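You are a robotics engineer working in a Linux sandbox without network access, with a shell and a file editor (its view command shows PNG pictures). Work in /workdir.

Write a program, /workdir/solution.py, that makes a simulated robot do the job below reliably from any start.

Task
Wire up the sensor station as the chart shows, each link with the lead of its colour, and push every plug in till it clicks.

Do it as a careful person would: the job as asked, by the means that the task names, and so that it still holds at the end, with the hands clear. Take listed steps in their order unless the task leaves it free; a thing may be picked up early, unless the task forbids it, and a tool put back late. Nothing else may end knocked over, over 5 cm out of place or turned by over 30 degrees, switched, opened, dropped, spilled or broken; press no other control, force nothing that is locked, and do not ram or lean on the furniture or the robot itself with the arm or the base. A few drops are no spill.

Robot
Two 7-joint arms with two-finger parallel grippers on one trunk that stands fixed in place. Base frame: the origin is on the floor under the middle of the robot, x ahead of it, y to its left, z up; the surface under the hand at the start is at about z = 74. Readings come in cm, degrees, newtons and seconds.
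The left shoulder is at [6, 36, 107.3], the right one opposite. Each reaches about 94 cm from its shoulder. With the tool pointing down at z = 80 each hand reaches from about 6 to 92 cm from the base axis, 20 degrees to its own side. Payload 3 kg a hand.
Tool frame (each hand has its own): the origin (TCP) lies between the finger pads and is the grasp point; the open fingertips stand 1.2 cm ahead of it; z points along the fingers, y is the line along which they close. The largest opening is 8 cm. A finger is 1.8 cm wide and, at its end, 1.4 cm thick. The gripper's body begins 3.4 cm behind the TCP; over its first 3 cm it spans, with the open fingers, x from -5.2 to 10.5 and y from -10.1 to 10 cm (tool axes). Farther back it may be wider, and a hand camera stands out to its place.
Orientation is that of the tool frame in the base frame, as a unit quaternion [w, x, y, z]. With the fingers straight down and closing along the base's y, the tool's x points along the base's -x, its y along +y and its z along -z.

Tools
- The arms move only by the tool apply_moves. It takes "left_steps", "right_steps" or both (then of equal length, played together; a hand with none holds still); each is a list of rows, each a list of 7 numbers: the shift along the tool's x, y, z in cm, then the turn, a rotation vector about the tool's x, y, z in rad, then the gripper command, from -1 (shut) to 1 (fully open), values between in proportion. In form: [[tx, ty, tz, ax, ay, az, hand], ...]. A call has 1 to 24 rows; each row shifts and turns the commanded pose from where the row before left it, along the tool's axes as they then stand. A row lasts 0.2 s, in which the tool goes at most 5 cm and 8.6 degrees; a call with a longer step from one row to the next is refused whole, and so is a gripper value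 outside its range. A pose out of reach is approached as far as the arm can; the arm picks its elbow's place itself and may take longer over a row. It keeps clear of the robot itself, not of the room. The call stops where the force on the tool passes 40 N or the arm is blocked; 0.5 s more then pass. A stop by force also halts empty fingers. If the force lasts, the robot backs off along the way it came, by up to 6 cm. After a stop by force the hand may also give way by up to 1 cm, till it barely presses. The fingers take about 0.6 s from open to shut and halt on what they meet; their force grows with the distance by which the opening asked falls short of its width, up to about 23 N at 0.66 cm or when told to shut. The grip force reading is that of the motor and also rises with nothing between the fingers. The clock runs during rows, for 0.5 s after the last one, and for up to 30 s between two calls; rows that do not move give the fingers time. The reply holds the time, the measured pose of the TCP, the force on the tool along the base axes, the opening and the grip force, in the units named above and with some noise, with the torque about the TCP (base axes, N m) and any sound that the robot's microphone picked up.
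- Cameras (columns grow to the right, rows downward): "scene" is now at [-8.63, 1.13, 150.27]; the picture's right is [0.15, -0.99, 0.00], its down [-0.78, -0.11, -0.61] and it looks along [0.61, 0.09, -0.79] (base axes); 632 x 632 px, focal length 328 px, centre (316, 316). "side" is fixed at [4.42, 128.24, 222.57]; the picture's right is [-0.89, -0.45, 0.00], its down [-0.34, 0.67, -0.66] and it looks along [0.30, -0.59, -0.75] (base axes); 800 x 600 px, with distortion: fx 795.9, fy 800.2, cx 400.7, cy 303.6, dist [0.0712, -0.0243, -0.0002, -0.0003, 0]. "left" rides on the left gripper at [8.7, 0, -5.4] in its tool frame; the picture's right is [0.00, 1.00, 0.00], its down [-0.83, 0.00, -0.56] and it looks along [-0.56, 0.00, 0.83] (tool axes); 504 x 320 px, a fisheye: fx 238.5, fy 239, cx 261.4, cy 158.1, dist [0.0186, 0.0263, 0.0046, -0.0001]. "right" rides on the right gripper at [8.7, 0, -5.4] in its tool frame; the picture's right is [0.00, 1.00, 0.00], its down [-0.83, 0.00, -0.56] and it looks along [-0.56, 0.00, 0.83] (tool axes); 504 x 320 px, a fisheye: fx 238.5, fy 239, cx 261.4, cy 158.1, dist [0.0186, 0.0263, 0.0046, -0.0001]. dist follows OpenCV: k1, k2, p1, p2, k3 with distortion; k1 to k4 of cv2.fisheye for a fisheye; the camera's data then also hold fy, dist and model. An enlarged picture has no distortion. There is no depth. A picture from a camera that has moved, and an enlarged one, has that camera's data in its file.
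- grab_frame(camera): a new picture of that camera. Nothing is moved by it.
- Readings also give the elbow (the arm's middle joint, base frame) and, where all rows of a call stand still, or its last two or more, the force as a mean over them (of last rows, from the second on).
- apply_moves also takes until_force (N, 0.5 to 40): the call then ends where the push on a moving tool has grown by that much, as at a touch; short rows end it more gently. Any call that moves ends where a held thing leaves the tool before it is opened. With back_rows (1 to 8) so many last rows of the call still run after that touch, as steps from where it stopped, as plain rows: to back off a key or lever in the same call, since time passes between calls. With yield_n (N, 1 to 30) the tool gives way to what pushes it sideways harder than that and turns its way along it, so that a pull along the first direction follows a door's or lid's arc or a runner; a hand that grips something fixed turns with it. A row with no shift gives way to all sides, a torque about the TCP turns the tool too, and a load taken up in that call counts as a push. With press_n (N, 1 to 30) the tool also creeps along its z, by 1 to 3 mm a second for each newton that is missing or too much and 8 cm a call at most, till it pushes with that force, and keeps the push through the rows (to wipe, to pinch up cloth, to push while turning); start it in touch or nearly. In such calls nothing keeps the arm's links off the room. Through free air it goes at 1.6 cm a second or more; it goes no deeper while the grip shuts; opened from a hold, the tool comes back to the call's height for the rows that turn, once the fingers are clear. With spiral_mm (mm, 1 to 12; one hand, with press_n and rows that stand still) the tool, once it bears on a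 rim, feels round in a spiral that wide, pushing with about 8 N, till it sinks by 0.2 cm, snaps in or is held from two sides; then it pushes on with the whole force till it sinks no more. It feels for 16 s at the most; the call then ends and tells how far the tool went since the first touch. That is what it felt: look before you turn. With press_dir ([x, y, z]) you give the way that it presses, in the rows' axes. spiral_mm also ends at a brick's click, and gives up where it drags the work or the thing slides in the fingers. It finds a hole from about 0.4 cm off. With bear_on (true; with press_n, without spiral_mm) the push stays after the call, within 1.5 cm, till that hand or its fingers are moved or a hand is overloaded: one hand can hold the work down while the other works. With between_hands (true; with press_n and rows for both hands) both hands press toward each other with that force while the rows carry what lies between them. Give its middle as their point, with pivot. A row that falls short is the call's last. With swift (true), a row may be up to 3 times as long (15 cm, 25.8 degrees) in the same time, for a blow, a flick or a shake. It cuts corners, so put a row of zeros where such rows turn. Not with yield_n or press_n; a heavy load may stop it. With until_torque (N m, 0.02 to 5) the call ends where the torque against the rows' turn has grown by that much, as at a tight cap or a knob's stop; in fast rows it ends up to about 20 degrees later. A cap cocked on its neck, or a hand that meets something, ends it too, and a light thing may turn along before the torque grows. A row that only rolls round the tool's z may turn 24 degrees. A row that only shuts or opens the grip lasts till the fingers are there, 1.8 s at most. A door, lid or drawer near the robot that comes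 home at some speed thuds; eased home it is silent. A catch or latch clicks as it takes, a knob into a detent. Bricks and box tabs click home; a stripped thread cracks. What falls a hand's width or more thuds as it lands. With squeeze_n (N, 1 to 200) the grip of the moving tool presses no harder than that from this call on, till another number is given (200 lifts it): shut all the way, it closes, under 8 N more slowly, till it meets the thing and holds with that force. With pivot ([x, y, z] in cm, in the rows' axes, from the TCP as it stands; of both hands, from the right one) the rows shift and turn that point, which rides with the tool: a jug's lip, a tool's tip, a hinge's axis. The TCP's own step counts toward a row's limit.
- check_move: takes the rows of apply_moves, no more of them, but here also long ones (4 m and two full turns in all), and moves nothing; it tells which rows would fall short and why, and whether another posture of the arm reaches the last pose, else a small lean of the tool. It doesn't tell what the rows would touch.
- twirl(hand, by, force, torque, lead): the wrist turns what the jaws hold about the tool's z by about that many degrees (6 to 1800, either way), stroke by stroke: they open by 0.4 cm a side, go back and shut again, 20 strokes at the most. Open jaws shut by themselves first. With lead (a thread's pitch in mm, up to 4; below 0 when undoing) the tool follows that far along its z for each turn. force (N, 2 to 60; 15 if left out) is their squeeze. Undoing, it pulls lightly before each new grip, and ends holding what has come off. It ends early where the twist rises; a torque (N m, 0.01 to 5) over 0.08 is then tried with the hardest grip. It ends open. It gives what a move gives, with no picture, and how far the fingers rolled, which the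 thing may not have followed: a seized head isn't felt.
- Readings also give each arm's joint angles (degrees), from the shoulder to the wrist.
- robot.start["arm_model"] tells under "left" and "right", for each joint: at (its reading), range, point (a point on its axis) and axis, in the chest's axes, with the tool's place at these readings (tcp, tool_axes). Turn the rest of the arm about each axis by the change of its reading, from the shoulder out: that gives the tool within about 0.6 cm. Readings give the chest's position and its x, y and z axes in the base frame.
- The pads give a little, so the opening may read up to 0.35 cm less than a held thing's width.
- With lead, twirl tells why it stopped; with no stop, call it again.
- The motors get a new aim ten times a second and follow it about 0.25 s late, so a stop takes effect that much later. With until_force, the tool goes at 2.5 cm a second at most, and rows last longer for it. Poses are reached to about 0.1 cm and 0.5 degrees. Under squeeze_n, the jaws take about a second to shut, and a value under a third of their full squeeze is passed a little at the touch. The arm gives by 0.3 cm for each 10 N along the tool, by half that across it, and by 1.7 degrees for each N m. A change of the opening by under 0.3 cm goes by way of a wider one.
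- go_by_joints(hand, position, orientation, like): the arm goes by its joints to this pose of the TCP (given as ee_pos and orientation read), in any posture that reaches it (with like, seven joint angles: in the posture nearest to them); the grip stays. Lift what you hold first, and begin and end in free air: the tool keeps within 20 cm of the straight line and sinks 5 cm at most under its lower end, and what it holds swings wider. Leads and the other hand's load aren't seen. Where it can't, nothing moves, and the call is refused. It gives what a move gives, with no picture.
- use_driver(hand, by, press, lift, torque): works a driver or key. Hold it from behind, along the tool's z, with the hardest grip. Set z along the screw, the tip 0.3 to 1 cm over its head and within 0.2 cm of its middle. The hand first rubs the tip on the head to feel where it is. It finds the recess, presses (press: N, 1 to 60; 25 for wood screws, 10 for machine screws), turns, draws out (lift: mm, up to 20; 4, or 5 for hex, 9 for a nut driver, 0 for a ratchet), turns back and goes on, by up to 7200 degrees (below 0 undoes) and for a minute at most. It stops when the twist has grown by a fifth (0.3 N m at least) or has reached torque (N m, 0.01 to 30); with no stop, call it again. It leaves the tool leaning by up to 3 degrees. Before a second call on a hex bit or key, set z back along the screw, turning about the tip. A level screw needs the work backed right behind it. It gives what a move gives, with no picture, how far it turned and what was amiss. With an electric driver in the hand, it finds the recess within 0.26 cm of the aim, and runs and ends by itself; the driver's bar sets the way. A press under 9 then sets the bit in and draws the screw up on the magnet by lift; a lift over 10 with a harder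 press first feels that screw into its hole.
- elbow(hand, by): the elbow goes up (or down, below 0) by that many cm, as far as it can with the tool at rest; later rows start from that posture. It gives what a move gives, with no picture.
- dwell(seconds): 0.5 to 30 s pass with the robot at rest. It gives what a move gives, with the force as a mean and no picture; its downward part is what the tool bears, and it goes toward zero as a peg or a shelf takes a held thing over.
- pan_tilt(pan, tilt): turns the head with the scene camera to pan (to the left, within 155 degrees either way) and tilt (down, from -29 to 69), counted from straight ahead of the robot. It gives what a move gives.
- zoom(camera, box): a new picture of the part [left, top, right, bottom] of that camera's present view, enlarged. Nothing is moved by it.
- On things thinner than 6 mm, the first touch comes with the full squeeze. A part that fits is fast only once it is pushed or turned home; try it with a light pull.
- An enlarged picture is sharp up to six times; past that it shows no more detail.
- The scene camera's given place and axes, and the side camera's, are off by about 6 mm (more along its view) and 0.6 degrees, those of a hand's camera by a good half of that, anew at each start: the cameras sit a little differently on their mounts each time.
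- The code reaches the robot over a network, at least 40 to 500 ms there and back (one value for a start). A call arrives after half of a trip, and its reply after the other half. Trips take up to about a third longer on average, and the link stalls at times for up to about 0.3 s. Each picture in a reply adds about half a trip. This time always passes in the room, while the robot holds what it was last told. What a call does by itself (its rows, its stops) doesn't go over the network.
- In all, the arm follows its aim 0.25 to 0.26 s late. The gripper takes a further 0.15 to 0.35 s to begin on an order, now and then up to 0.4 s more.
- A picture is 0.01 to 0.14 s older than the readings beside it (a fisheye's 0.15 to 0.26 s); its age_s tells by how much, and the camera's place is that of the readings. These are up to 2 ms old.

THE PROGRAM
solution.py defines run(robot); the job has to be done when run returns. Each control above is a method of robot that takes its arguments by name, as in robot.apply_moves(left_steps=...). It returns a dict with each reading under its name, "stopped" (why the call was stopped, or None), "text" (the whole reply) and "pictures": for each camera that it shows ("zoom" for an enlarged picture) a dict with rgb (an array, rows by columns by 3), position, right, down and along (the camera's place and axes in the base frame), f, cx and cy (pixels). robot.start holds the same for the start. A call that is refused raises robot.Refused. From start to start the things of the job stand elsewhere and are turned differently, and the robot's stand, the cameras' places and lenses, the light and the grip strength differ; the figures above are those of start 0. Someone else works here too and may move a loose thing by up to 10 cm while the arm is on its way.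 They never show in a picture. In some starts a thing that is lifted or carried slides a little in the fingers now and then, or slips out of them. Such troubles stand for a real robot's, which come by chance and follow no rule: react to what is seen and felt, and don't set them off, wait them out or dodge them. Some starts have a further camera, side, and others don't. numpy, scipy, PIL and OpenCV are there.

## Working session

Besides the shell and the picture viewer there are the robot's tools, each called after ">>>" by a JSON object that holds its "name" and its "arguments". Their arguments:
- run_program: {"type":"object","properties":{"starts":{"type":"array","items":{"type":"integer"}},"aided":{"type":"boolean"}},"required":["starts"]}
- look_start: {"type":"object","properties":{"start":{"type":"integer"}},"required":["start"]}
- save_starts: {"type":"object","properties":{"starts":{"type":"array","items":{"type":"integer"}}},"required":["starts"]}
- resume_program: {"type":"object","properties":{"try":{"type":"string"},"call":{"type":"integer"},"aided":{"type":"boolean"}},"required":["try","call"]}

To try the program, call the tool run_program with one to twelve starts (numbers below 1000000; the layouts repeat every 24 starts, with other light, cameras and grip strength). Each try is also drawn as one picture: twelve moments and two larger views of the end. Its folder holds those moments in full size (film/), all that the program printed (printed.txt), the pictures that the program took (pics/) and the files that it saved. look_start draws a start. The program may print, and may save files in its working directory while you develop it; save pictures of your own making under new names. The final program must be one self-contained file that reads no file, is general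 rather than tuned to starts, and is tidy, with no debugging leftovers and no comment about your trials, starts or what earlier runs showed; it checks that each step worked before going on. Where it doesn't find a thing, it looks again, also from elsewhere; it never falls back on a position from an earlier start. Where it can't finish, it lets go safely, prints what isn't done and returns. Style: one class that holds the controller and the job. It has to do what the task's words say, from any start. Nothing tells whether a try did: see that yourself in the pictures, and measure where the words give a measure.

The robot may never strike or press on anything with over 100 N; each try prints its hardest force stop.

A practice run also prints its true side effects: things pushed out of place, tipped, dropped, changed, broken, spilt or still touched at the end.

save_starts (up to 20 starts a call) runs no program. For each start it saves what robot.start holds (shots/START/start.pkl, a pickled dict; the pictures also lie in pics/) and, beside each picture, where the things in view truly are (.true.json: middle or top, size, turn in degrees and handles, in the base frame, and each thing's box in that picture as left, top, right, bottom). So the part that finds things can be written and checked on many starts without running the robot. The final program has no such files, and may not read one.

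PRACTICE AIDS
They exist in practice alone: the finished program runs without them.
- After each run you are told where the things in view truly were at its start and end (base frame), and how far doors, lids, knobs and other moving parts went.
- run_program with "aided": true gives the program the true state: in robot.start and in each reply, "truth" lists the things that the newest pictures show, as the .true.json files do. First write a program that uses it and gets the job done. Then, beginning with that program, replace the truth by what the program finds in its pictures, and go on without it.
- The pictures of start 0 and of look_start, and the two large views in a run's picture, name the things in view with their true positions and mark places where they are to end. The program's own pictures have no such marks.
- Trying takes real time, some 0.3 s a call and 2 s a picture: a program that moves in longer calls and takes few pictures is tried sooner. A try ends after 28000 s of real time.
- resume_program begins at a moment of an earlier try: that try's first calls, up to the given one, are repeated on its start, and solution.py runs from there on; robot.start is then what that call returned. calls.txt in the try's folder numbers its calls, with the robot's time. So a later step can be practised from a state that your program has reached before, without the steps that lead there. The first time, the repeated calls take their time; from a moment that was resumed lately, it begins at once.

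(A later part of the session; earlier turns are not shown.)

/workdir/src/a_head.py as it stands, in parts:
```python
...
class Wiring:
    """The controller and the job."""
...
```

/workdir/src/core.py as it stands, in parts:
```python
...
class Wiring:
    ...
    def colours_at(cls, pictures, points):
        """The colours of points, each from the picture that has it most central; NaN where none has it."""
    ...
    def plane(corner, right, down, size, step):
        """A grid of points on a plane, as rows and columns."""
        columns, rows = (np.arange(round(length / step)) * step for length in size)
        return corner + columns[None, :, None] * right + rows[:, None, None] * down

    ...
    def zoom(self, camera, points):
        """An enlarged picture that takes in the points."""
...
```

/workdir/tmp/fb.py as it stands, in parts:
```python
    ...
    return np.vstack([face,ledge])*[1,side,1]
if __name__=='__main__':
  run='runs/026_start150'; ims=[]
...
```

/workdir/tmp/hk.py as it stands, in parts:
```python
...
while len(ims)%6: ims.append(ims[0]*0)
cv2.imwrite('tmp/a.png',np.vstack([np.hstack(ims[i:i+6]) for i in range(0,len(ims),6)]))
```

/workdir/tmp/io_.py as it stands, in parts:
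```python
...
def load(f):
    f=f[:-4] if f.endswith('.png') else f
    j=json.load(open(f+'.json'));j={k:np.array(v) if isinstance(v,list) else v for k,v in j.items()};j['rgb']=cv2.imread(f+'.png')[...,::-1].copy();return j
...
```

>>> {"name": "run_program", "arguments": {"starts": [5040,5041,5042,5043,5044,5045,5046,5047,5048,5049,5050,5051]}}

```text
start 5040: the program ran to its end; ended at 841 s after 297 calls; force stops 0; side effects: none; picture: runs/032_start5040/film.png
truly, at the start (base frame, cm): orange lead middle [53.9, 57.6, 74.2]; orange plug middle [67.6, 58.2, 74.7], turned 84.0 degrees; orange plug middle [67.1, 54.0, 74.7], turned 84.0 degrees; grey lead middle [69.8, 42.9, 74.3]; grey plug middle [81.8, 49.5, 74.7], turned 110.0 degrees; grey plug middle [83.3, 45.3, 74.7], turned 109.0 degrees; purple lead middle [70.2, -26.0, 74.3]; purple plug middle [82.1, -19.1, 74.7], turned 113.0 degrees; purple plug middle [83.7, -23.1, 74.7], turned 110.0 degrees; green lead middle [61.5, -34.7, 74.3]; green plug middle [74.8, -32.6, 74.7], turned 94.0 degrees; green plug middle [75.0, -34.2, 74.7], turned 97.0 degrees
truly, at the end (base frame, cm): orange lead middle [56.7, 22.7, 78.0]; orange plug middle [67.3, 33.0, 78.0], turned 90.0 degrees; orange plug middle [67.3, 12.6, 78.0], turned -90.0 degrees; grey lead middle [54.8, 22.2, 75.3]; grey plug middle [67.3, 17.8, 78.0], turned 90.0 degrees; grey plug middle [67.3, 25.5, 78.0], turned 90.0 degrees; purple lead middle [55.7, 1.6, 76.6]; purple plug middle [67.3, -5.5, 78.0], turned -91.0 degrees; purple plug middle [67.3, 2.2, 78.0], turned 90.0 degrees; green lead middle [57.9, -1.7, 76.0]; green plug middle [67.3, -13.0, 78.0], turned -90.0 degrees; green plug middle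 [67.3, 7.4, 78.0], turned -90.0 degrees
The station is wired as the chart shows; every plug has clicked.

start 5041: the program ran to its end; ended at 831 s after 296 calls; force stops 0; side effects: none; picture: runs/032_start5041/film.png
truly, at the start (base frame, cm): orange lead middle [58.2, 46.6, 74.3]; orange plug middle [71.8, 48.6, 74.7], turned 89.0 degrees; orange plug middle [71.8, 44.2, 74.7], turned 89.0 degrees; grey lead middle [79.6, 29.3, 74.3]; grey plug middle [92.1, 33.5, 74.7], turned 111.0 degrees; grey plug middle [93.6, 29.3, 74.7], turned 111.0 degrees; purple lead middle [58.4, -36.4, 74.3]; purple plug middle [71.6, -32.3, 74.7], turned 98.0 degrees; purple plug middle [72.2, -36.7, 74.7], turned 98.0 degrees; green lead middle [67.5, -49.0, 74.3]; green plug middle [79.5, -42.3, 74.7], turned 110.0 degrees; green plug middle [81.0, -46.4, 74.7], turned 110.0 degrees
truly, at the end (base frame, cm): orange lead middle [56.2, 12.8, 76.1]; orange plug middle [67.3, 23.0, 78.0], turned 90.0 degrees; orange plug middle [67.3, 2.6, 78.0], turned -90.0 degrees; grey lead middle [54.8, 10.3, 75.8]; grey plug middle [67.3, 7.8, 78.0], turned 90.0 degrees; grey plug middle [67.3, 15.4, 78.1], turned -88.0 degrees; purple lead middle [54.3, -10.4, 77.0]; purple plug middle [67.3, -15.5, 78.0], turned -90.0 degrees; purple plug middle [67.3, -7.8, 78.0], turned -81.0 degrees; green lead middle [56.4, -12.8, 75.6]; green plug middle [67.3, -2.6, 78.0], turned 90.0 degrees; green plug middle [67.3, -23.0, 78.0], turned 90.0 degrees
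The station is wired as the chart shows; every plug has clicked.

start 5042: the program ran to its end; ended at 1048 s after 348 calls; force stops 0; side effects: none; picture: runs/032_start5042/film.png
truly, at the start (base frame, cm): orange lead middle [61.1, 67.5, 74.3]; orange plug middle [73.6, 61.7, 74.7], turned 56.0 degrees; orange plug middle [71.1, 58.0, 74.7], turned 56.0 degrees; grey lead middle [76.5, 47.1, 74.3]; grey plug middle [88.4, 54.1, 74.7], turned 111.0 degrees; grey plug middle [90.0, 50.0, 74.7], turned 111.0 degrees; purple lead middle [61.3, -9.8, 74.3]; purple plug middle [74.5, -13.6, 74.7], turned 65.0 degrees; purple plug middle [72.6, -17.6, 74.7], turned 65.0 degrees; green lead middle [78.0, -25.5, 74.3]; green plug middle [91.0, -21.1, 74.7], turned 99.0 degrees; green plug middle [91.7, -25.5, 74.7], turned 99.0 degrees
truly, at the end (base frame, cm): orange lead middle [61.3, 27.5, 76.7]; orange plug middle [72.3, 38.0, 77.9], turned 90.0 degrees; orange plug middle [72.3, 17.6, 78.0], turned -90.0 degrees; grey lead middle [59.6, 25.1, 76.4]; grey plug middle [72.3, 30.5, 78.0], turned 90.0 degrees; grey plug middle [72.3, 22.8, 78.0], turned -90.0 degrees; purple lead middle [59.6, 3.6, 76.4]; purple plug middle [72.3, -0.5, 78.0], turned -90.0 degrees; purple plug middle [72.3, 7.2, 78.0], turned -90.0 degrees; green lead middle [63.1, 3.1, 76.8]; green plug middle [72.3, -8.0, 78.0], turned -90.0 degrees; green plug middle [72.3, 12.4, 78.1], turned 89.0 degrees
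The station is wired as the chart shows; every plug has clicked.

start 5043: the program ran to its end; ended at 963 s after 386 calls; force stops 0; side effects: none; picture: runs/032_start5043/film.png
truly, at the start (base frame, cm): orange lead middle [72.3, 56.5, 74.3]; orange plug middle [84.3, 63.1, 74.7], turned 109.0 degrees; orange plug middle [85.8, 58.9, 74.7], turned 109.0 degrees; grey lead middle [77.7, 44.4, 74.3]; grey plug middle [89.8, 49.2, 74.7], turned 115.0 degrees; grey plug middle [91.7, 45.2, 74.7], turned 115.0 degrees; purple lead middle [77.6, -13.6, 76.1]; purple plug middle [89.5, -8.3, 74.7], turned 103.0 degrees; purple plug middle [90.5, -12.6, 74.7], turned 103.0 degrees; green lead middle [62.6, -19.5, 74.3]; green plug middle [75.5, -24.0, 74.7], turned 61.0 degrees; green plug middle [73.4, -27.9, 74.7], turned 61.0 degrees
truly, at the end (base frame, cm): orange lead middle [56.5, 27.5, 75.8]; orange plug middle [67.3, 38.0, 77.9], turned 90.0 degrees; orange plug middle [67.3, 17.6, 77.9], turned -95.0 degrees; grey lead middle [55.3, 24.0, 75.7]; grey plug middle [67.3, 22.8, 78.0], turned 87.0 degrees; grey plug middle [67.3, 30.5, 78.0], turned -90.0 degrees; purple lead middle [55.3, 4.2, 75.4]; purple plug middle [67.3, -0.5, 78.0], turned -90.0 degrees; purple plug middle [67.3, 7.1, 77.9], turned 90.0 degrees; green lead middle [59.4, 3.9, 76.8]; green plug middle [67.3, -8.0, 78.0], turned -90.0 degrees; green plug middle [67.4, 12.4, 78.0], turned 90.0 degrees
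The station is wired as the chart shows; every plug has clicked.

start 5044: the program ran to its end; ended at 819 s after 351 calls; force stops 0; side effects: none; picture: runs/032_start5044/film.png
truly, at the start (base frame, cm): orange lead middle [61.0, 59.8, 74.3]; orange plug middle [73.7, 54.5, 74.7], turned 58.0 degrees; orange plug middle [71.3, 50.7, 74.7], turned 58.0 degrees; grey lead middle [66.9, 34.4, 74.3]; grey plug middle [80.2, 38.2, 74.7], turned 97.0 degrees; grey plug middle [80.7, 33.8, 74.7], turned 97.0 degrees; purple lead middle [76.8, -28.2, 74.3]; purple plug middle [90.1, -24.8, 74.7], turned 95.0 degrees; purple plug middle [90.5, -29.2, 74.7], turned 95.0 degrees; green lead middle [64.5, -41.4, 74.3]; green plug middle [76.5, -34.7, 74.7], turned 110.0 degrees; green plug middle [78.0, -38.8, 74.7], turned 110.0 degrees
truly, at the end (base frame, cm): orange lead middle [56.5, 17.4, 76.7]; orange plug middle [67.3, 7.6, 78.0], turned 90.0 degrees; orange plug middle [67.3, 28.0, 78.0], turned -90.0 degrees; grey lead middle [55.3, 14.7, 76.2]; grey plug middle [67.3, 12.8, 78.0], turned 89.0 degrees; grey plug middle [67.3, 20.5, 78.0], turned -90.0 degrees; purple lead middle [55.6, -3.9, 76.1]; purple plug middle [67.3, -10.5, 78.0], turned -89.0 degrees; purple plug middle [67.4, -2.8, 78.0], turned 90.0 degrees; green lead middle [56.8, -7.8, 76.4]; green plug middle [67.3, 2.4, 78.0], turned -90.0 degrees; green plug middle [67.3, -18.0, 77.9], turned 90.0 degrees
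The station is wired as the chart shows; every plug has clicked.

start 5045: the program ran to its end; ended at 1577 s after 540 calls; force stops 0; side effects: none; picture: runs/032_start5045/film.png
truly, at the start (base frame, cm): orange lead middle [77.8, 48.4, 74.3]; orange plug middle [89.7, 53.8, 74.7], turned 117.0 degrees; orange plug middle [91.7, 49.8, 74.7], turned 117.0 degrees; grey lead middle [62.6, 42.7, 74.3]; grey plug middle [76.2, 44.5, 74.7], turned 88.0 degrees; grey plug middle [76.1, 40.1, 74.7], turned 88.0 degrees; purple lead middle [66.2, -28.4, 74.6]; purple plug middle [77.1, -20.2, 74.8], turned 114.0 degrees; purple plug middle [79.7, -25.1, 74.8], turned 115.0 degrees; green lead middle [74.5, -29.1, 74.4]; green plug middle [87.3, -31.4, 74.7], turned 66.0 degrees; green plug middle [87.2, -36.1, 74.7], turned 70.0 degrees; wiring chart middle [94.4, 10.0, 95.3], turned -90.0 degrees
truly, at the end (base frame, cm): orange lead middle [58.4, 20.3, 76.1]; orange plug middle [67.3, 12.6, 77.9], turned -90.0 degrees; orange plug middle [67.3, 33.0, 78.0], turned 91.0 degrees; grey lead middle [64.6, 22.8, 76.2]; grey plug middle [67.3, 25.5, 78.0], turned 90.0 degrees; grey plug middle [67.3, 17.9, 78.0], turned 89.0 degrees; purple lead middle [55.4, -1.7, 75.7]; purple plug middle [67.3, -5.5, 77.9], turned -89.0 degrees; purple plug middle [67.3, 2.2, 78.0], turned 90.0 degrees; green lead middle [55.7, -0.6, 75.8]; green plug middle [67.3, 7.4, 78.0], turned -90.0 degrees; green plug middle [67.4, -13.0, 78.0], turned 90.0 degrees
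The station is wired as the chart shows; every plug has clicked.

start 5046: the program ran to its end; ended at 966 s after 370 calls; force stops 0; side effects: none; picture: runs/032_start5046/film.png
truly, at the start (base frame, cm): orange lead middle [57.9, 57.8, 74.3]; orange plug middle [71.6, 58.1, 74.7], turned 82.0 degrees; orange plug middle [71.0, 53.7, 74.7], turned 82.0 degrees; grey lead middle [73.4, 42.3, 74.3]; grey plug middle [86.3, 47.0, 74.7], turned 101.0 degrees; grey plug middle [87.1, 42.7, 74.7], turned 101.0 degrees; purple lead middle [69.1, -19.6, 74.3]; purple plug middle [82.9, -20.4, 74.7], turned 73.0 degrees; purple plug middle [81.7, -24.7, 74.7], turned 73.0 degrees; green lead middle [70.4, -33.7, 74.3]; green plug middle [83.9, -31.1, 74.7], turned 91.0 degrees; green plug middle [84.0, -35.5, 74.7], turned 91.0 degrees
truly, at the end (base frame, cm): orange lead middle [56.1, 22.9, 76.2]; orange plug middle [67.3, 33.0, 78.0], turned 90.0 degrees; orange plug middle [67.3, 12.6, 78.0], turned -90.0 degrees; grey lead middle [55.0, 20.6, 75.3]; grey plug middle [67.3, 25.5, 78.0], turned 90.0 degrees; grey plug middle [67.3, 17.8, 78.0], turned -90.0 degrees; purple lead middle [55.1, -1.2, 75.3]; purple plug middle [67.3, -5.5, 77.9], turned -89.0 degrees; purple plug middle [67.3, 2.2, 78.0], turned 90.0 degrees; green lead middle [57.4, -2.2, 76.4]; green plug middle [67.3, 7.4, 78.1], turned -94.0 degrees; green plug middle [67.3, -13.0, 78.0], turned 90.0 degrees
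The station is wired as the chart shows; every plug has clicked.

start 5047: the program ran to its end; ended at 934 s after 357 calls; force stops 0; side effects: none; picture: runs/032_start5047/film.png
truly, at the start (base frame, cm): orange lead middle [68.7, 45.6, 74.3]; orange plug middle [78.6, 55.0, 74.7], turned 120.0 degrees; orange plug middle [81.3, 51.5, 74.7], turned 126.0 degrees; grey lead middle [60.8, 43.2, 74.5]; grey plug middle [75.3, 43.5, 74.8], turned 83.0 degrees; grey plug middle [72.8, 37.3, 74.7], turned 82.0 degrees; purple lead middle [76.7, -21.0, 74.3]; purple plug middle [88.1, -16.3, 74.7], turned 91.0 degrees; purple plug middle [91.6, -20.2, 74.7], turned 100.0 degrees; green lead middle [75.0, -28.5, 74.4]; green plug middle [87.7, -33.6, 74.7], turned 60.0 degrees; green plug middle [85.5, -37.3, 74.7], turned 58.0 degrees
truly, at the end (base frame, cm): orange lead middle [56.4, 22.4, 76.7]; orange plug middle [67.3, 33.0, 78.0], turned 90.0 degrees; orange plug middle [67.3, 12.6, 78.0], turned -88.0 degrees; grey lead middle [54.5, 20.9, 76.4]; grey plug middle [67.3, 17.8, 77.9], turned -76.0 degrees; grey plug middle [67.3, 25.5, 78.0], turned -90.0 degrees; purple lead middle [55.8, 1.0, 76.4]; purple plug middle [67.2, 2.2, 77.9], turned 76.0 degrees; purple plug middle [67.3, -5.5, 78.0], turned -90.0 degrees; green lead middle [56.5, -2.6, 75.8]; green plug middle [67.3, 7.4, 78.0], turned 90.0 degrees; green plug middle [67.3, -13.0, 78.0], turned 90.0 degrees
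The station is wired as the chart shows; every plug has clicked.

start 5048: the program ran to its end; ended at 863 s after 335 calls; force stops 0; side effects: none; picture: runs/032_start5048/film.png
truly, at the start (base frame, cm): orange lead middle [77.6, 43.2, 74.3]; orange plug middle [91.0, 41.4, 74.7], turned 77.0 degrees; orange plug middle [90.0, 37.1, 74.7], turned 77.0 degrees; grey lead middle [53.8, 43.7, 74.2]; grey plug middle [67.4, 42.1, 74.7], turned 75.0 degrees; grey plug middle [66.2, 37.9, 74.7], turned 75.0 degrees; purple lead middle [73.7, -19.1, 74.3]; purple plug middle [87.6, -18.3, 74.7], turned 77.0 degrees; purple plug middle [86.6, -22.7, 74.7], turned 77.0 degrees; green lead middle [67.5, -29.6, 74.3]; green plug middle [80.1, -35.1, 74.7], turned 57.0 degrees; green plug middle [77.7, -38.8, 74.7], turned 57.0 degrees; wiring chart middle [94.4, 10.0, 95.3], turned -90.0 degrees
truly, at the end (base frame, cm): orange lead middle [55.0, 23.1, 76.7]; orange plug middle [67.3, 12.6, 78.0], turned 90.0 degrees; orange plug middle [67.3, 33.0, 77.9], turned -90.0 degrees; grey lead middle [54.8, 22.5, 75.2]; grey plug middle [67.3, 17.8, 77.9], turned 89.0 degrees; grey plug middle [67.3, 25.5, 77.9], turned 90.0 degrees; purple lead middle [54.5, -2.4, 77.6]; purple plug middle [67.3, 2.2, 78.0], turned 94.0 degrees; purple plug middle [67.3, -5.5, 78.0], turned 90.0 degrees; green lead middle [56.6, -2.7, 75.7]; green plug middle [67.3, 7.4, 78.0], turned 90.0 degrees; green plug middle [67.3, -13.0, 78.0], turned 90.0 degrees
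The station is wired as the chart shows; every plug has clicked.

start 5049: the program ran to its end; ended at 756 s after 314 calls; force stops 0; side effects: none; picture: runs/032_start5049/film.png
truly, at the start (base frame, cm): orange lead middle [60.8, 55.9, 74.3]; orange plug middle [74.6, 55.0, 74.7], turned 77.0 degrees; orange plug middle [73.6, 50.7, 74.7], turned 77.0 degrees; grey lead middle [72.7, 46.4, 74.3]; grey plug middle [86.2, 43.4, 74.7], turned 64.0 degrees; grey plug middle [84.3, 39.4, 74.7], turned 64.0 degrees; purple lead middle [78.3, -20.9, 74.3]; purple plug middle [92.0, -21.9, 74.7], turned 77.0 degrees; purple plug middle [91.0, -26.2, 74.7], turned 77.0 degrees; green lead middle [62.9, -37.7, 74.3]; green plug middle [75.1, -31.5, 74.7], turned 107.0 degrees; green plug middle [76.5, -35.7, 74.7], turned 107.0 degrees
truly, at the end (base frame, cm): orange lead middle [56.4, 22.3, 76.5]; orange plug middle [67.3, 33.0, 78.0], turned 90.0 degrees; orange plug middle [67.3, 12.6, 78.0], turned -90.0 degrees; grey lead middle [57.9, 15.9, 77.2]; grey plug middle [67.3, 17.8, 78.0], turned 91.0 degrees; grey plug middle [67.3, 25.5, 78.0], turned -91.0 degrees; purple lead middle [54.4, -0.7, 77.1]; purple plug middle [67.4, -5.5, 78.0], turned -90.0 degrees; purple plug middle [67.3, 2.2, 78.0], turned -89.0 degrees; green lead middle [56.4, -3.0, 75.6]; green plug middle [67.2, 7.4, 78.1], turned 90.0 degrees; green plug middle [67.3, -13.0, 78.0], turned 91.0 degrees
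The station is wired as the chart shows; every plug has clicked.

start 5050: the program ran to its end; ended at 765 s after 314 calls; force stops 0; side effects: none; picture: runs/032_start5050/film.png
truly, at the start (base frame, cm): orange lead middle [58.6, 53.3, 74.3]; orange plug middle [72.4, 53.6, 74.7], turned 82.0 degrees; orange plug middle [71.7, 49.3, 74.7], turned 82.0 degrees; grey lead middle [75.8, 40.7, 74.3]; grey plug middle [88.4, 45.7, 74.7], turned 107.0 degrees; grey plug middle [89.7, 41.5, 74.7], turned 107.0 degrees; purple lead middle [80.4, -14.1, 77.4]; purple plug middle [90.3, -21.2, 74.7], turned 56.0 degrees; purple plug middle [87.8, -24.9, 74.7], turned 56.0 degrees; green lead middle [59.8, -28.5, 74.3]; green plug middle [72.5, -33.6, 74.7], turned 59.0 degrees; green plug middle [70.3, -37.4, 74.7], turned 59.0 degrees; wiring chart middle [95.0, 9.4, 95.3], turned -89.0 degrees
truly, at the end (base frame, cm): orange lead middle [56.2, 22.3, 76.5]; orange plug middle [67.3, 33.0, 78.0], turned 91.0 degrees; orange plug middle [67.3, 12.6, 78.0], turned 88.0 degrees; grey lead middle [55.0, 20.5, 76.0]; grey plug middle [67.3, 25.5, 78.0], turned 90.0 degrees; grey plug middle [67.3, 17.8, 78.0], turned -91.0 degrees; purple lead middle [55.2, -1.1, 75.4]; purple plug middle [67.3, -5.5, 78.0], turned -90.0 degrees; purple plug middle [67.3, 2.2, 78.1], turned 83.0 degrees; green lead middle [56.3, -2.6, 76.6]; green plug middle [67.3, 7.5, 78.0], turned -91.0 degrees; green plug middle [67.3, -13.0, 78.0], turned 90.0 degrees
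The station is wired as the chart shows; every plug has clicked.

start 5051: the program ran to its end; ended at 1056 s after 359 calls; force stops 0; side effects: none; picture: runs/032_start5051/film.png
truly, at the start (base frame, cm): orange lead middle [78.8, 41.1, 74.3]; orange plug middle [90.0, 42.4, 74.7], turned 118.0 degrees; orange plug middle [92.1, 38.5, 74.7], turned 118.0 degrees; grey lead middle [60.5, 40.7, 74.3]; grey plug middle [74.2, 40.1, 74.7], turned 78.0 degrees; grey plug middle [73.3, 35.8, 74.7], turned 78.0 degrees; purple lead middle [59.9, -29.2, 74.3]; purple plug middle [72.9, -24.9, 74.7], turned 99.0 degrees; purple plug middle [73.6, -29.2, 74.7], turned 99.0 degrees; green lead middle [56.6, -44.2, 74.3]; green plug middle [69.8, -40.6, 74.7], turned 96.0 degrees; green plug middle [70.3, -44.9, 74.7], turned 96.0 degrees; wiring chart middle [94.4, 5.5, 95.3], turned -89.0 degrees
truly, at the end (base frame, cm): orange lead middle [57.4, 16.6, 77.1]; orange plug middle [67.3, 7.6, 78.1], turned 90.0 degrees; orange plug middle [67.3, 28.0, 78.0], turned -90.0 degrees; grey lead middle [55.3, 19.0, 75.6]; grey plug middle [67.3, 12.8, 78.1], turned 91.0 degrees; grey plug middle [67.3, 20.5, 78.1], turned 89.0 degrees; purple lead middle [61.1, 0.6, 76.7]; purple plug middle [67.4, -10.5, 78.0], turned -90.0 degrees; purple plug middle [67.4, -2.8, 78.0], turned 90.0 degrees; green lead middle [56.4, -7.7, 76.0]; green plug middle [67.3, 2.4, 78.0], turned 93.0 degrees; green plug middle [67.3, -18.0, 78.0], turned 90.0 degrees
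The station is wired as the chart shows; every plug has clicked.
```

>>> {"name": "run_program", "arguments": {"starts": [7212,7213,7214,7215,7216,7217,7218,7219,7220,7221,7222,7223]}}

```text
start 7212: the program ran to its end; ended at 1044 s after 386 calls; force stops 0; side effects: none; picture: runs/033_start7212/film.png
truly, at the start (base frame, cm): orange lead middle [60.5, 50.4, 74.3]; orange plug middle [71.5, 58.7, 74.7], turned 118.0 degrees; orange plug middle [73.6, 54.8, 74.7], turned 118.0 degrees; grey lead middle [57.9, 35.7, 74.3]; grey plug middle [70.3, 41.6, 74.7], turned 107.0 degrees; grey plug middle [71.6, 37.4, 74.7], turned 106.0 degrees; purple lead middle [61.1, -19.2, 74.3]; purple plug middle [74.5, -22.4, 74.7], turned 67.0 degrees; purple plug middle [72.8, -26.5, 74.7], turned 67.0 degrees; green lead middle [72.5, -42.0, 74.3]; green plug middle [82.5, -32.6, 74.7], turned 124.0 degrees; green plug middle [85.0, -36.3, 74.7], turned 124.0 degrees
truly, at the end (base frame, cm): orange lead middle [56.9, 22.2, 75.8]; orange plug middle [67.3, 33.0, 78.0], turned 90.0 degrees; orange plug middle [67.3, 12.6, 78.0], turned -96.0 degrees; grey lead middle [54.9, 22.0, 75.6]; grey plug middle [67.3, 17.8, 78.0], turned 89.0 degrees; grey plug middle [67.3, 25.5, 77.9], turned -90.0 degrees; purple lead middle [58.2, 4.5, 77.0]; purple plug middle [67.3, -5.5, 78.0], turned -90.0 degrees; purple plug middle [67.3, 2.2, 78.0], turned 90.0 degrees; green lead middle [56.8, -2.8, 77.5]; green plug middle [67.3, 7.4, 78.0], turned -90.0 degrees; green plug middle [67.4, -13.0, 78.0], turned 90.0 degrees
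The station is wired as the chart shows; every plug has clicked.

start 7213: the program ran to its end; ended at 1027 s after 423 calls; force stops 0; side effects: none; picture: runs/033_start7213/film.png
truly, at the start (base frame, cm): orange lead middle [76.0, 55.8, 74.3]; orange plug middle [87.9, 60.2, 74.7], turned 118.0 degrees; orange plug middle [90.0, 56.3, 74.7], turned 118.0 degrees; grey lead middle [66.2, 50.7, 74.3]; grey plug middle [79.9, 50.0, 74.7], turned 78.0 degrees; grey plug middle [79.0, 45.7, 74.7], turned 78.0 degrees; purple lead middle [57.2, -14.5, 74.3]; purple plug middle [70.7, -11.8, 74.7], turned 91.0 degrees; purple plug middle [70.8, -16.1, 74.7], turned 92.0 degrees; green lead middle [76.2, -18.7, 74.3]; green plug middle [90.1, -17.4, 74.7], turned 68.0 degrees; green plug middle [88.5, -21.5, 74.7], turned 68.0 degrees; wiring chart middle [95.3, 16.0, 95.3], turned -90.0 degrees
truly, at the end (base frame, cm): orange lead middle [57.9, 26.0, 75.7]; orange plug middle [67.3, 17.6, 78.0], turned -90.0 degrees; orange plug middle [67.3, 38.0, 78.0], turned 90.0 degrees; grey lead middle [54.6, 26.2, 76.9]; grey plug middle [67.3, 30.5, 78.1], turned 90.0 degrees; grey plug middle [67.3, 22.8, 78.1], turned 84.0 degrees; purple lead middle [61.1, 10.3, 76.8]; purple plug middle [67.3, -0.5, 78.0], turned -90.0 degrees; purple plug middle [67.3, 7.2, 78.0], turned 90.0 degrees; green lead middle [58.2, 4.3, 76.1]; green plug middle [67.4, -8.0, 78.0], turned -90.0 degrees; green plug middle [67.3, 12.5, 78.0], turned -90.0 degrees
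The station is wired as the chart shows; every plug has clicked.

start 7214: the program ran to its end; ended at 981 s after 409 calls; force stops 0; side effects: none; picture: runs/033_start7214/film.png
truly, at the start (base frame, cm): orange lead middle [63.0, 57.4, 74.3]; orange plug middle [76.5, 60.1, 74.7], turned 92.0 degrees; orange plug middle [76.7, 55.7, 74.7], turned 92.0 degrees; grey lead middle [78.9, 41.4, 74.3]; grey plug middle [92.6, 43.0, 74.7], turned 87.0 degrees; grey plug middle [92.3, 38.5, 74.7], turned 87.0 degrees; purple lead middle [78.9, -18.0, 76.0]; purple plug middle [91.3, -13.1, 74.7], turned 96.0 degrees; purple plug middle [91.8, -17.5, 74.7], turned 96.0 degrees; green lead middle [60.5, -29.1, 74.3]; green plug middle [73.1, -34.5, 74.7], turned 58.0 degrees; green plug middle [70.8, -38.2, 74.7], turned 58.0 degrees
truly, at the end (base frame, cm): orange lead middle [56.4, 22.5, 76.2]; orange plug middle [67.3, 33.0, 78.0], turned 90.0 degrees; orange plug middle [67.3, 12.6, 78.0], turned 83.0 degrees; grey lead middle [56.6, 17.6, 77.1]; grey plug middle [67.3, 25.5, 78.0], turned -90.0 degrees; grey plug middle [67.3, 17.8, 78.1], turned 80.0 degrees; purple lead middle [55.2, 0.3, 75.3]; purple plug middle [67.3, -5.5, 78.0], turned -95.0 degrees; purple plug middle [67.3, 2.2, 77.9], turned 89.0 degrees; green lead middle [57.0, -2.6, 77.4]; green plug middle [67.3, -13.0, 78.0], turned -90.0 degrees; green plug middle [67.3, 7.4, 77.9], turned 92.0 degrees
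The station is wired as the chart shows; every plug has clicked.

start 7215: the program ran to its end; ended at 896 s after 357 calls; force stops 0; side effects: none; picture: runs/033_start7215/film.png
truly, at the start (base frame, cm): orange lead middle [59.1, 49.2, 74.4]; orange plug middle [72.5, 53.6, 74.7], turned 99.0 degrees; orange plug middle [72.5, 48.7, 74.8], turned 101.0 degrees; grey lead middle [73.5, 48.1, 74.3]; grey plug middle [87.2, 47.2, 74.7], turned 81.0 degrees; grey plug middle [86.3, 43.2, 74.7], turned 78.0 degrees; purple lead middle [55.0, -22.5, 74.2]; purple plug middle [68.3, -18.8, 74.7], turned 96.0 degrees; purple plug middle [68.8, -23.1, 74.7], turned 96.0 degrees; green lead middle [77.8, -32.2, 74.3]; green plug middle [89.7, -25.2, 74.7], turned 111.0 degrees; green plug middle [91.3, -29.4, 74.7], turned 111.0 degrees; wiring chart middle [94.4, 10.0, 95.3], turned -90.0 degrees
truly, at the end (base frame, cm): orange lead middle [56.7, 22.2, 76.4]; orange plug middle [67.3, 12.6, 78.0], turned -90.0 degrees; orange plug middle [67.3, 33.0, 77.9], turned -90.0 degrees; grey lead middle [54.9, 20.7, 75.4]; grey plug middle [67.3, 25.5, 78.1], turned 90.0 degrees; grey plug middle [67.3, 17.8, 78.0], turned -90.0 degrees; purple lead middle [55.9, -0.6, 78.1]; purple plug middle [67.3, -5.5, 78.0], turned -90.0 degrees; purple plug middle [67.3, 2.2, 78.1], turned -114.0 degrees; green lead middle [61.1, -1.4, 75.8]; green plug middle [67.3, -13.0, 77.9], turned -90.0 degrees; green plug middle [67.3, 7.5, 78.0], turned 89.0 degrees
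The station is wired as the chart shows; every plug has clicked.

start 7216: the program ran to its end; ended at 1195 s after 410 calls; force stops 0; side effects: none; picture: runs/033_start7216/film.png
truly, at the start (base frame, cm): orange lead middle [76.5, 48.5, 74.3]; orange plug middle [88.9, 54.6, 74.7], turned 110.0 degrees; orange plug middle [90.0, 50.3, 74.7], turned 103.0 degrees; grey lead middle [77.5, 39.9, 74.3]; grey plug middle [91.1, 42.6, 74.7], turned 93.0 degrees; grey plug middle [91.1, 38.0, 74.7], turned 88.0 degrees; purple lead middle [72.1, -19.9, 74.3]; purple plug middle [85.8, -19.0, 74.7], turned 85.0 degrees; purple plug middle [85.4, -23.4, 74.7], turned 85.0 degrees; green lead middle [57.9, -35.8, 74.3]; green plug middle [69.9, -29.0, 74.7], turned 110.0 degrees; green plug middle [71.4, -33.2, 74.7], turned 110.0 degrees
truly, at the end (base frame, cm): orange lead middle [55.4, 24.0, 76.5]; orange plug middle [67.3, 12.6, 78.0], turned 90.0 degrees; orange plug middle [67.3, 33.0, 78.0], turned 90.0 degrees; grey lead middle [54.8, 21.0, 75.5]; grey plug middle [67.3, 17.8, 78.0], turned 90.0 degrees; grey plug middle [67.3, 25.5, 78.0], turned -90.0 degrees; purple lead middle [56.0, 1.6, 76.1]; purple plug middle [67.3, -5.5, 78.0], turned -90.0 degrees; purple plug middle [67.3, 2.2, 78.1], turned -78.0 degrees; green lead middle [56.8, -1.9, 76.2]; green plug middle [67.3, -13.0, 78.0], turned -89.0 degrees; green plug middle [67.3, 7.4, 78.0], turned -90.0 degrees
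The station is wired as the chart shows; every plug has clicked.

start 7217: the program ran to its end; ended at 1115 s after 427 calls; force stops 0; side effects: none; picture: runs/033_start7217/film.png
truly, at the start (base frame, cm): orange lead middle [54.9, 63.9, 74.2]; orange plug middle [68.9, 63.6, 74.7], turned 83.0 degrees; orange plug middle [67.6, 59.5, 74.7], turned 79.0 degrees; grey lead middle [57.8, 57.7, 74.3]; grey plug middle [70.6, 53.0, 74.7], turned 61.0 degrees; grey plug middle [68.6, 49.1, 74.7], turned 58.0 degrees; purple lead middle [62.3, -15.6, 74.3]; purple plug middle [74.9, -10.0, 74.7], turned 105.0 degrees; purple plug middle [76.0, -14.3, 74.7], turned 105.0 degrees; green lead middle [75.6, -32.0, 74.3]; green plug middle [86.2, -23.3, 74.7], turned 120.0 degrees; green plug middle [88.4, -27.1, 74.7], turned 120.0 degrees
truly, at the end (base frame, cm): orange lead middle [56.5, 32.2, 76.2]; orange plug middle [67.3, 43.0, 78.0], turned 90.0 degrees; orange plug middle [67.3, 22.6, 78.0], turned -89.0 degrees; grey lead middle [55.4, 33.2, 76.4]; grey plug middle [67.3, 35.5, 77.9], turned -99.0 degrees; grey plug middle [67.3, 27.8, 78.0], turned 91.0 degrees; purple lead middle [59.4, 15.3, 77.2]; purple plug middle [67.3, 4.5, 78.0], turned -90.0 degrees; purple plug middle [67.3, 12.3, 78.0], turned 89.0 degrees; green lead middle [56.4, 7.4, 76.3]; green plug middle [67.3, 17.4, 78.0], turned -90.0 degrees; green plug middle [67.3, -3.0, 78.0], turned 90.0 degrees
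The station is wired as the chart shows; every plug has clicked.

start 7218: the program ran to its end; ended at 1092 s after 421 calls; force stops 0; side effects: none; picture: runs/033_start7218/film.png
truly, at the start (base frame, cm): orange lead middle [55.1, 68.7, 74.2]; orange plug middle [68.2, 64.7, 74.7], turned 64.0 degrees; orange plug middle [66.3, 60.8, 74.7], turned 64.0 degrees; grey lead middle [64.8, 57.7, 74.3]; grey plug middle [78.1, 53.6, 74.7], turned 59.0 degrees; grey plug middle [75.8, 49.8, 74.7], turned 59.0 degrees; purple lead middle [58.8, -7.7, 74.3]; purple plug middle [71.9, -11.7, 74.7], turned 64.0 degrees; purple plug middle [69.9, -15.7, 74.7], turned 64.0 degrees; green lead middle [75.9, -16.2, 74.3]; green plug middle [88.0, -11.4, 74.7], turned 64.0 degrees; green plug middle [86.0, -15.4, 74.7], turned 64.0 degrees
truly, at the end (base frame, cm): orange lead middle [56.4, 32.1, 76.0]; orange plug middle [67.3, 43.0, 78.0], turned 90.0 degrees; orange plug middle [67.3, 22.6, 78.1], turned 91.0 degrees; grey lead middle [60.3, 25.1, 76.5]; grey plug middle [67.3, 27.8, 78.1], turned 89.0 degrees; grey plug middle [67.3, 35.5, 78.0], turned -90.0 degrees; purple lead middle [55.1, 10.0, 75.4]; purple plug middle [67.3, 4.5, 78.0], turned -90.0 degrees; purple plug middle [67.3, 12.2, 78.0], turned 90.0 degrees; green lead middle [57.1, 6.6, 77.8]; green plug middle [67.3, 17.4, 78.0], turned 90.0 degrees; green plug middle [67.3, -3.0, 78.0], turned -90.0 degrees
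The station is wired as the chart shows; every plug has clicked.

start 7219: the program ran to its end; ended at 995 s after 400 calls; force stops 0; side effects: none; picture: runs/033_start7219/film.png
truly, at the start (base frame, cm): orange lead middle [59.2, 46.6, 74.3]; orange plug middle [68.7, 56.5, 74.7], turned 127.0 degrees; orange plug middle [71.4, 52.9, 74.7], turned 127.0 degrees; grey lead middle [78.7, 40.7, 74.3]; grey plug middle [92.3, 42.3, 74.7], turned 88.0 degrees; grey plug middle [92.1, 37.9, 74.7], turned 88.0 degrees; purple lead middle [75.3, -28.1, 74.4]; purple plug middle [86.8, -20.3, 74.7], turned 112.0 degrees; purple plug middle [88.3, -24.5, 74.7], turned 118.0 degrees; green lead middle [75.6, -35.1, 74.6]; green plug middle [89.3, -34.2, 74.7], turned -85.0 degrees; green plug middle [88.3, -38.2, 74.8], turned -107.0 degrees
truly, at the end (base frame, cm): orange lead middle [57.7, 22.0, 76.7]; orange plug middle [67.3, 12.6, 78.0], turned 91.0 degrees; orange plug middle [67.3, 33.0, 78.0], turned -90.0 degrees; grey lead middle [54.9, 21.3, 75.9]; grey plug middle [67.3, 25.5, 78.0], turned 89.0 degrees; grey plug middle [67.3, 17.8, 78.0], turned 90.0 degrees; purple lead middle [55.1, -0.6, 75.5]; purple plug middle [67.3, -5.5, 78.0], turned -90.0 degrees; purple plug middle [67.3, 2.2, 78.0], turned -91.0 degrees; green lead middle [57.1, -3.0, 75.9]; green plug middle [67.3, 7.5, 78.0], turned 78.0 degrees; green plug middle [67.3, -13.0, 78.0], turned -91.0 degrees
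The station is wired as the chart shows; every plug has clicked.

start 7220: the program ran to its end; ended at 1109 s after 427 calls; force stops 0; side effects: none; picture: runs/033_start7220/film.png
truly, at the start (base frame, cm): orange lead middle [81.7, 43.6, 74.3]; orange plug middle [92.7, 41.9, 74.7], turned 105.0 degrees; orange plug middle [93.9, 37.6, 74.7], turned 105.0 degrees; grey lead middle [64.5, 38.9, 74.3]; grey plug middle [77.8, 42.7, 74.7], turned 97.0 degrees; grey plug middle [78.3, 38.3, 74.7], turned 97.0 degrees; purple lead middle [70.4, -24.0, 74.3]; purple plug middle [83.2, -19.0, 74.7], turned 102.0 degrees; purple plug middle [84.1, -23.4, 74.7], turned 102.0 degrees; green lead middle [60.6, -37.4, 74.3]; green plug middle [73.6, -32.9, 74.7], turned 100.0 degrees; green plug middle [74.3, -37.3, 74.7], turned 100.0 degrees
truly, at the end (base frame, cm): orange lead middle [59.8, 21.8, 75.9]; orange plug middle [67.3, 33.0, 78.0], turned 90.0 degrees; orange plug middle [67.3, 12.6, 77.9], turned -90.0 degrees; grey lead middle [57.9, 19.6, 78.2]; grey plug middle [67.3, 25.5, 78.0], turned 90.0 degrees; grey plug middle [67.3, 17.8, 78.0], turned -95.0 degrees; purple lead middle [54.4, -1.7, 77.1]; purple plug middle [67.3, -5.5, 77.9], turned -90.0 degrees; purple plug middle [67.3, 2.2, 78.0], turned 90.0 degrees; green lead middle [56.4, -2.5, 76.4]; green plug middle [67.3, 7.4, 78.0], turned -90.0 degrees; green plug middle [67.3, -13.0, 77.9], turned 90.0 degrees
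The station is wired as the chart shows; every plug has clicked.

start 7221: the program ran to its end; ended at 2877 s after 1022 calls; force stops 0; side effects: none; picture: runs/033_start7221/film.png
truly, at the start (base frame, cm): orange lead middle [79.6, 41.8, 74.3]; orange plug middle [93.2, 44.4, 74.7], turned 91.0 degrees; orange plug middle [93.2, 40.0, 74.7], turned 91.0 degrees; grey lead middle [64.1, 41.8, 74.4]; grey plug middle [76.8, 47.6, 74.7], turned 105.0 degrees; grey plug middle [77.9, 42.3, 74.8], turned 103.0 degrees; purple lead middle [75.4, -29.1, 74.3]; purple plug middle [84.7, -19.0, 74.7], turned 128.0 degrees; purple plug middle [87.4, -22.4, 74.7], turned 128.0 degrees; green lead middle [59.7, -37.8, 74.3]; green plug middle [72.4, -32.8, 74.8], turned 102.0 degrees; green plug middle [73.3, -37.1, 74.7], turned 102.0 degrees
truly, at the end (base frame, cm): orange lead middle [56.8, 24.9, 77.0]; orange plug middle [67.3, 12.7, 78.0], turned 89.0 degrees; orange plug middle [67.2, 33.1, 77.9], turned -91.0 degrees; grey lead middle [58.5, 24.6, 76.5]; grey plug middle [67.3, 17.8, 78.1], turned 93.0 degrees; grey plug middle [67.3, 25.5, 77.9], turned 93.0 degrees; purple lead middle [60.4, 5.5, 76.7]; purple plug middle [67.3, -5.5, 78.0], turned -90.0 degrees; purple plug middle [67.3, 2.2, 78.0], turned 91.0 degrees; green lead middle [60.1, 0.5, 76.8]; green plug middle [67.3, -13.0, 78.0], turned -90.0 degrees; green plug middle [67.3, 7.4, 78.0], turned 90.0 degrees
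The station is wired as the chart shows; every plug has clicked.

start 7222: the program ran to its end; ended at 4209 s after 1495 calls; force stops 0; side effects: none; picture: runs/033_start7222/film.png
truly, at the start (base frame, cm): orange lead middle [75.0, 54.6, 74.3]; orange plug middle [88.7, 52.9, 74.7], turned 74.0 degrees; orange plug middle [87.4, 48.7, 74.7], turned 73.0 degrees; grey lead middle [60.9, 37.2, 74.3]; grey plug middle [72.7, 44.3, 74.7], turned 112.0 degrees; grey plug middle [74.4, 40.2, 74.7], turned 112.0 degrees; purple lead middle [67.9, -18.7, 74.3]; purple plug middle [81.6, -19.8, 74.7], turned 77.0 degrees; purple plug middle [80.5, -24.1, 74.7], turned 76.0 degrees; green lead middle [80.2, -34.6, 74.3]; green plug middle [92.7, -29.1, 74.7], turned 104.0 degrees; green plug middle [93.9, -33.4, 74.7], turned 104.0 degrees
truly, at the end (base frame, cm): orange lead middle [66.9, 41.5, 75.7]; orange plug middle [67.3, 33.1, 78.0], turned 89.0 degrees; orange plug middle [73.2, 54.6, 74.8], turned -161.0 degrees; grey lead middle [75.2, 48.3, 75.3]; grey plug middle [76.4, 45.8, 75.0], turned 72.0 degrees; grey plug middle [77.1, 55.4, 74.8], turned 67.0 degrees; purple lead middle [57.6, 3.4, 76.8]; purple plug middle [67.3, -5.5, 78.0], turned -90.0 degrees; purple plug middle [67.3, 2.2, 78.0], turned 90.0 degrees; green lead middle [56.7, -2.8, 76.3]; green plug middle [67.4, -13.0, 78.0], turned -90.0 degrees; green plug middle [67.3, 7.4, 78.0], turned 91.0 degrees
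Not done: the plugs would not go in. Links of the chart not wired, counted from the top: [1, 2].

start 7223: the program ran to its end; ended at 1024 s after 383 calls; force stops 0; side effects: none; picture: runs/033_start7223/film.png
truly, at the start (base frame, cm): orange lead middle [60.3, 50.2, 74.3]; orange plug middle [72.8, 44.5, 74.7], turned 57.0 degrees; orange plug middle [70.4, 40.9, 74.7], turned 57.0 degrees; grey lead middle [62.2, 32.4, 74.3]; grey plug middle [75.9, 31.9, 74.7], turned 79.0 degrees; grey plug middle [75.1, 27.6, 74.7], turned 79.0 degrees; purple lead middle [65.7, -33.9, 74.3]; purple plug middle [79.0, -30.7, 74.7], turned 94.0 degrees; purple plug middle [79.4, -35.1, 74.7], turned 94.0 degrees; green lead middle [80.1, -37.2, 74.3]; green plug middle [93.8, -36.8, 74.7], turned 56.0 degrees; green plug middle [91.4, -40.5, 74.7], turned 56.0 degrees
truly, at the end (base frame, cm): orange lead middle [61.1, 12.7, 76.5]; orange plug middle [72.3, 23.0, 78.1], turned 91.0 degrees; orange plug middle [72.3, 2.6, 77.9], turned -91.0 degrees; grey lead middle [60.3, 10.5, 76.1]; grey plug middle [72.3, 7.8, 77.9], turned 105.0 degrees; grey plug middle [72.3, 15.5, 77.9], turned -90.0 degrees; purple lead middle [60.8, -8.3, 76.3]; purple plug middle [72.3, -7.8, 78.0], turned -90.0 degrees; purple plug middle [72.4, -15.5, 78.0], turned 90.0 degrees; green lead middle [62.6, -11.5, 77.3]; green plug middle [72.4, -23.0, 78.0], turned -90.0 degrees; green plug middle [72.3, -2.6, 78.0], turned 90.0 degrees
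The station is wired as the chart shows; every plug has clicked.
```

```bash
cd /workdir; ls runs/033_start7222/pics | wc -l; ls runs/033_start7222/pics | sed -n 60,70p; cat runs/033_start7222/pics/$(ls runs/033_start7222/pics | grep zoom.json | sed -n 40p); echo; sed -n 300,304p runs/033_start7222/calls.txt; cat > tmp/useq.py <<'E'
"""useq.py run side yc first last [every]: rectified scene views of a try without logs"""
import sys; sys.path[:0]=['src','tmp']
from io_ import *; from core import *
def looks(run):
    fs=sorted(glob.glob(f'{run}/pics/*zoom.json'),key=lambda f:int(f.split('/')[-1].split('_')[0]))
    sc=[json.load(open(f))['position'][2]>140 for f in fs]; out=[]; k=0; idx=[i for i,s in enumerate(sc) if s][6:]
    return [[fs[i][:-5] for i in idx[j:j+3]] for j in range(0,len(idx)-2,3)]
if __name__=='__main__':
    run=glob.glob(f'runs/*start{sys.argv[1]}')[0]; side=sys.argv[2]; yc=float(sys.argv[3]); a,b=int(sys.argv[4]),int(sys.argv[5]); ev=int(sys.argv[6]) if len(sys.argv)>6 else 1
    L=looks(run); print(len(L),'looks'); ims=[]
    for n in range(a,min(b,len(L)),ev):
        pics=[load(f) for f in L[n]]
        g=Wiring.plane(np.array([92,yc+{'L':64,'R':-6}[side],74.2]),np.array([0,-1.,0]),np.array([-1.,0,0]),(58,48),0.22)
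        im=np.nan_to_num(Wiring.colours_at(pics,g)).astype(np.uint8)[...,::-1].copy(); cv2.putText(im,f'{n}',(4,16),0,.5,(0,255,255),1); ims.append(im)
    while len(ims)%6: ims.append(ims[0]*0)
    cv2.imwrite('tmp/a.png',np.vstack([np.hstack(ims[i:i+6]) for i in range(0,len(ims),6)]))
E
python3 tmp/useq.py 7222 L 10 0 30
```

```text
706
049_zoom.png
050_left.json
050_left.png
054_zoom.json
054_zoom.png
055_zoom.json
055_zoom.png
056_zoom.json
056_zoom.png
059_zoom.json
059_zoom.png
{"position": [-7.62, 0.76, 151.76], "right": [0.086, -0.9963, 0.0], "down": [-0.6659, -0.0575, -0.7438], "along": [0.741, 0.064, -0.6684], "f": 1260.3, "cx": 378.2, "cy": 215.5, "age_s": 0.024}
300 755.2 s grab_frame
301 758.4 s apply_moves
302 758.4 s zoom
303 758.5 s zoom
304 758.6 s zoom
60 looks
```

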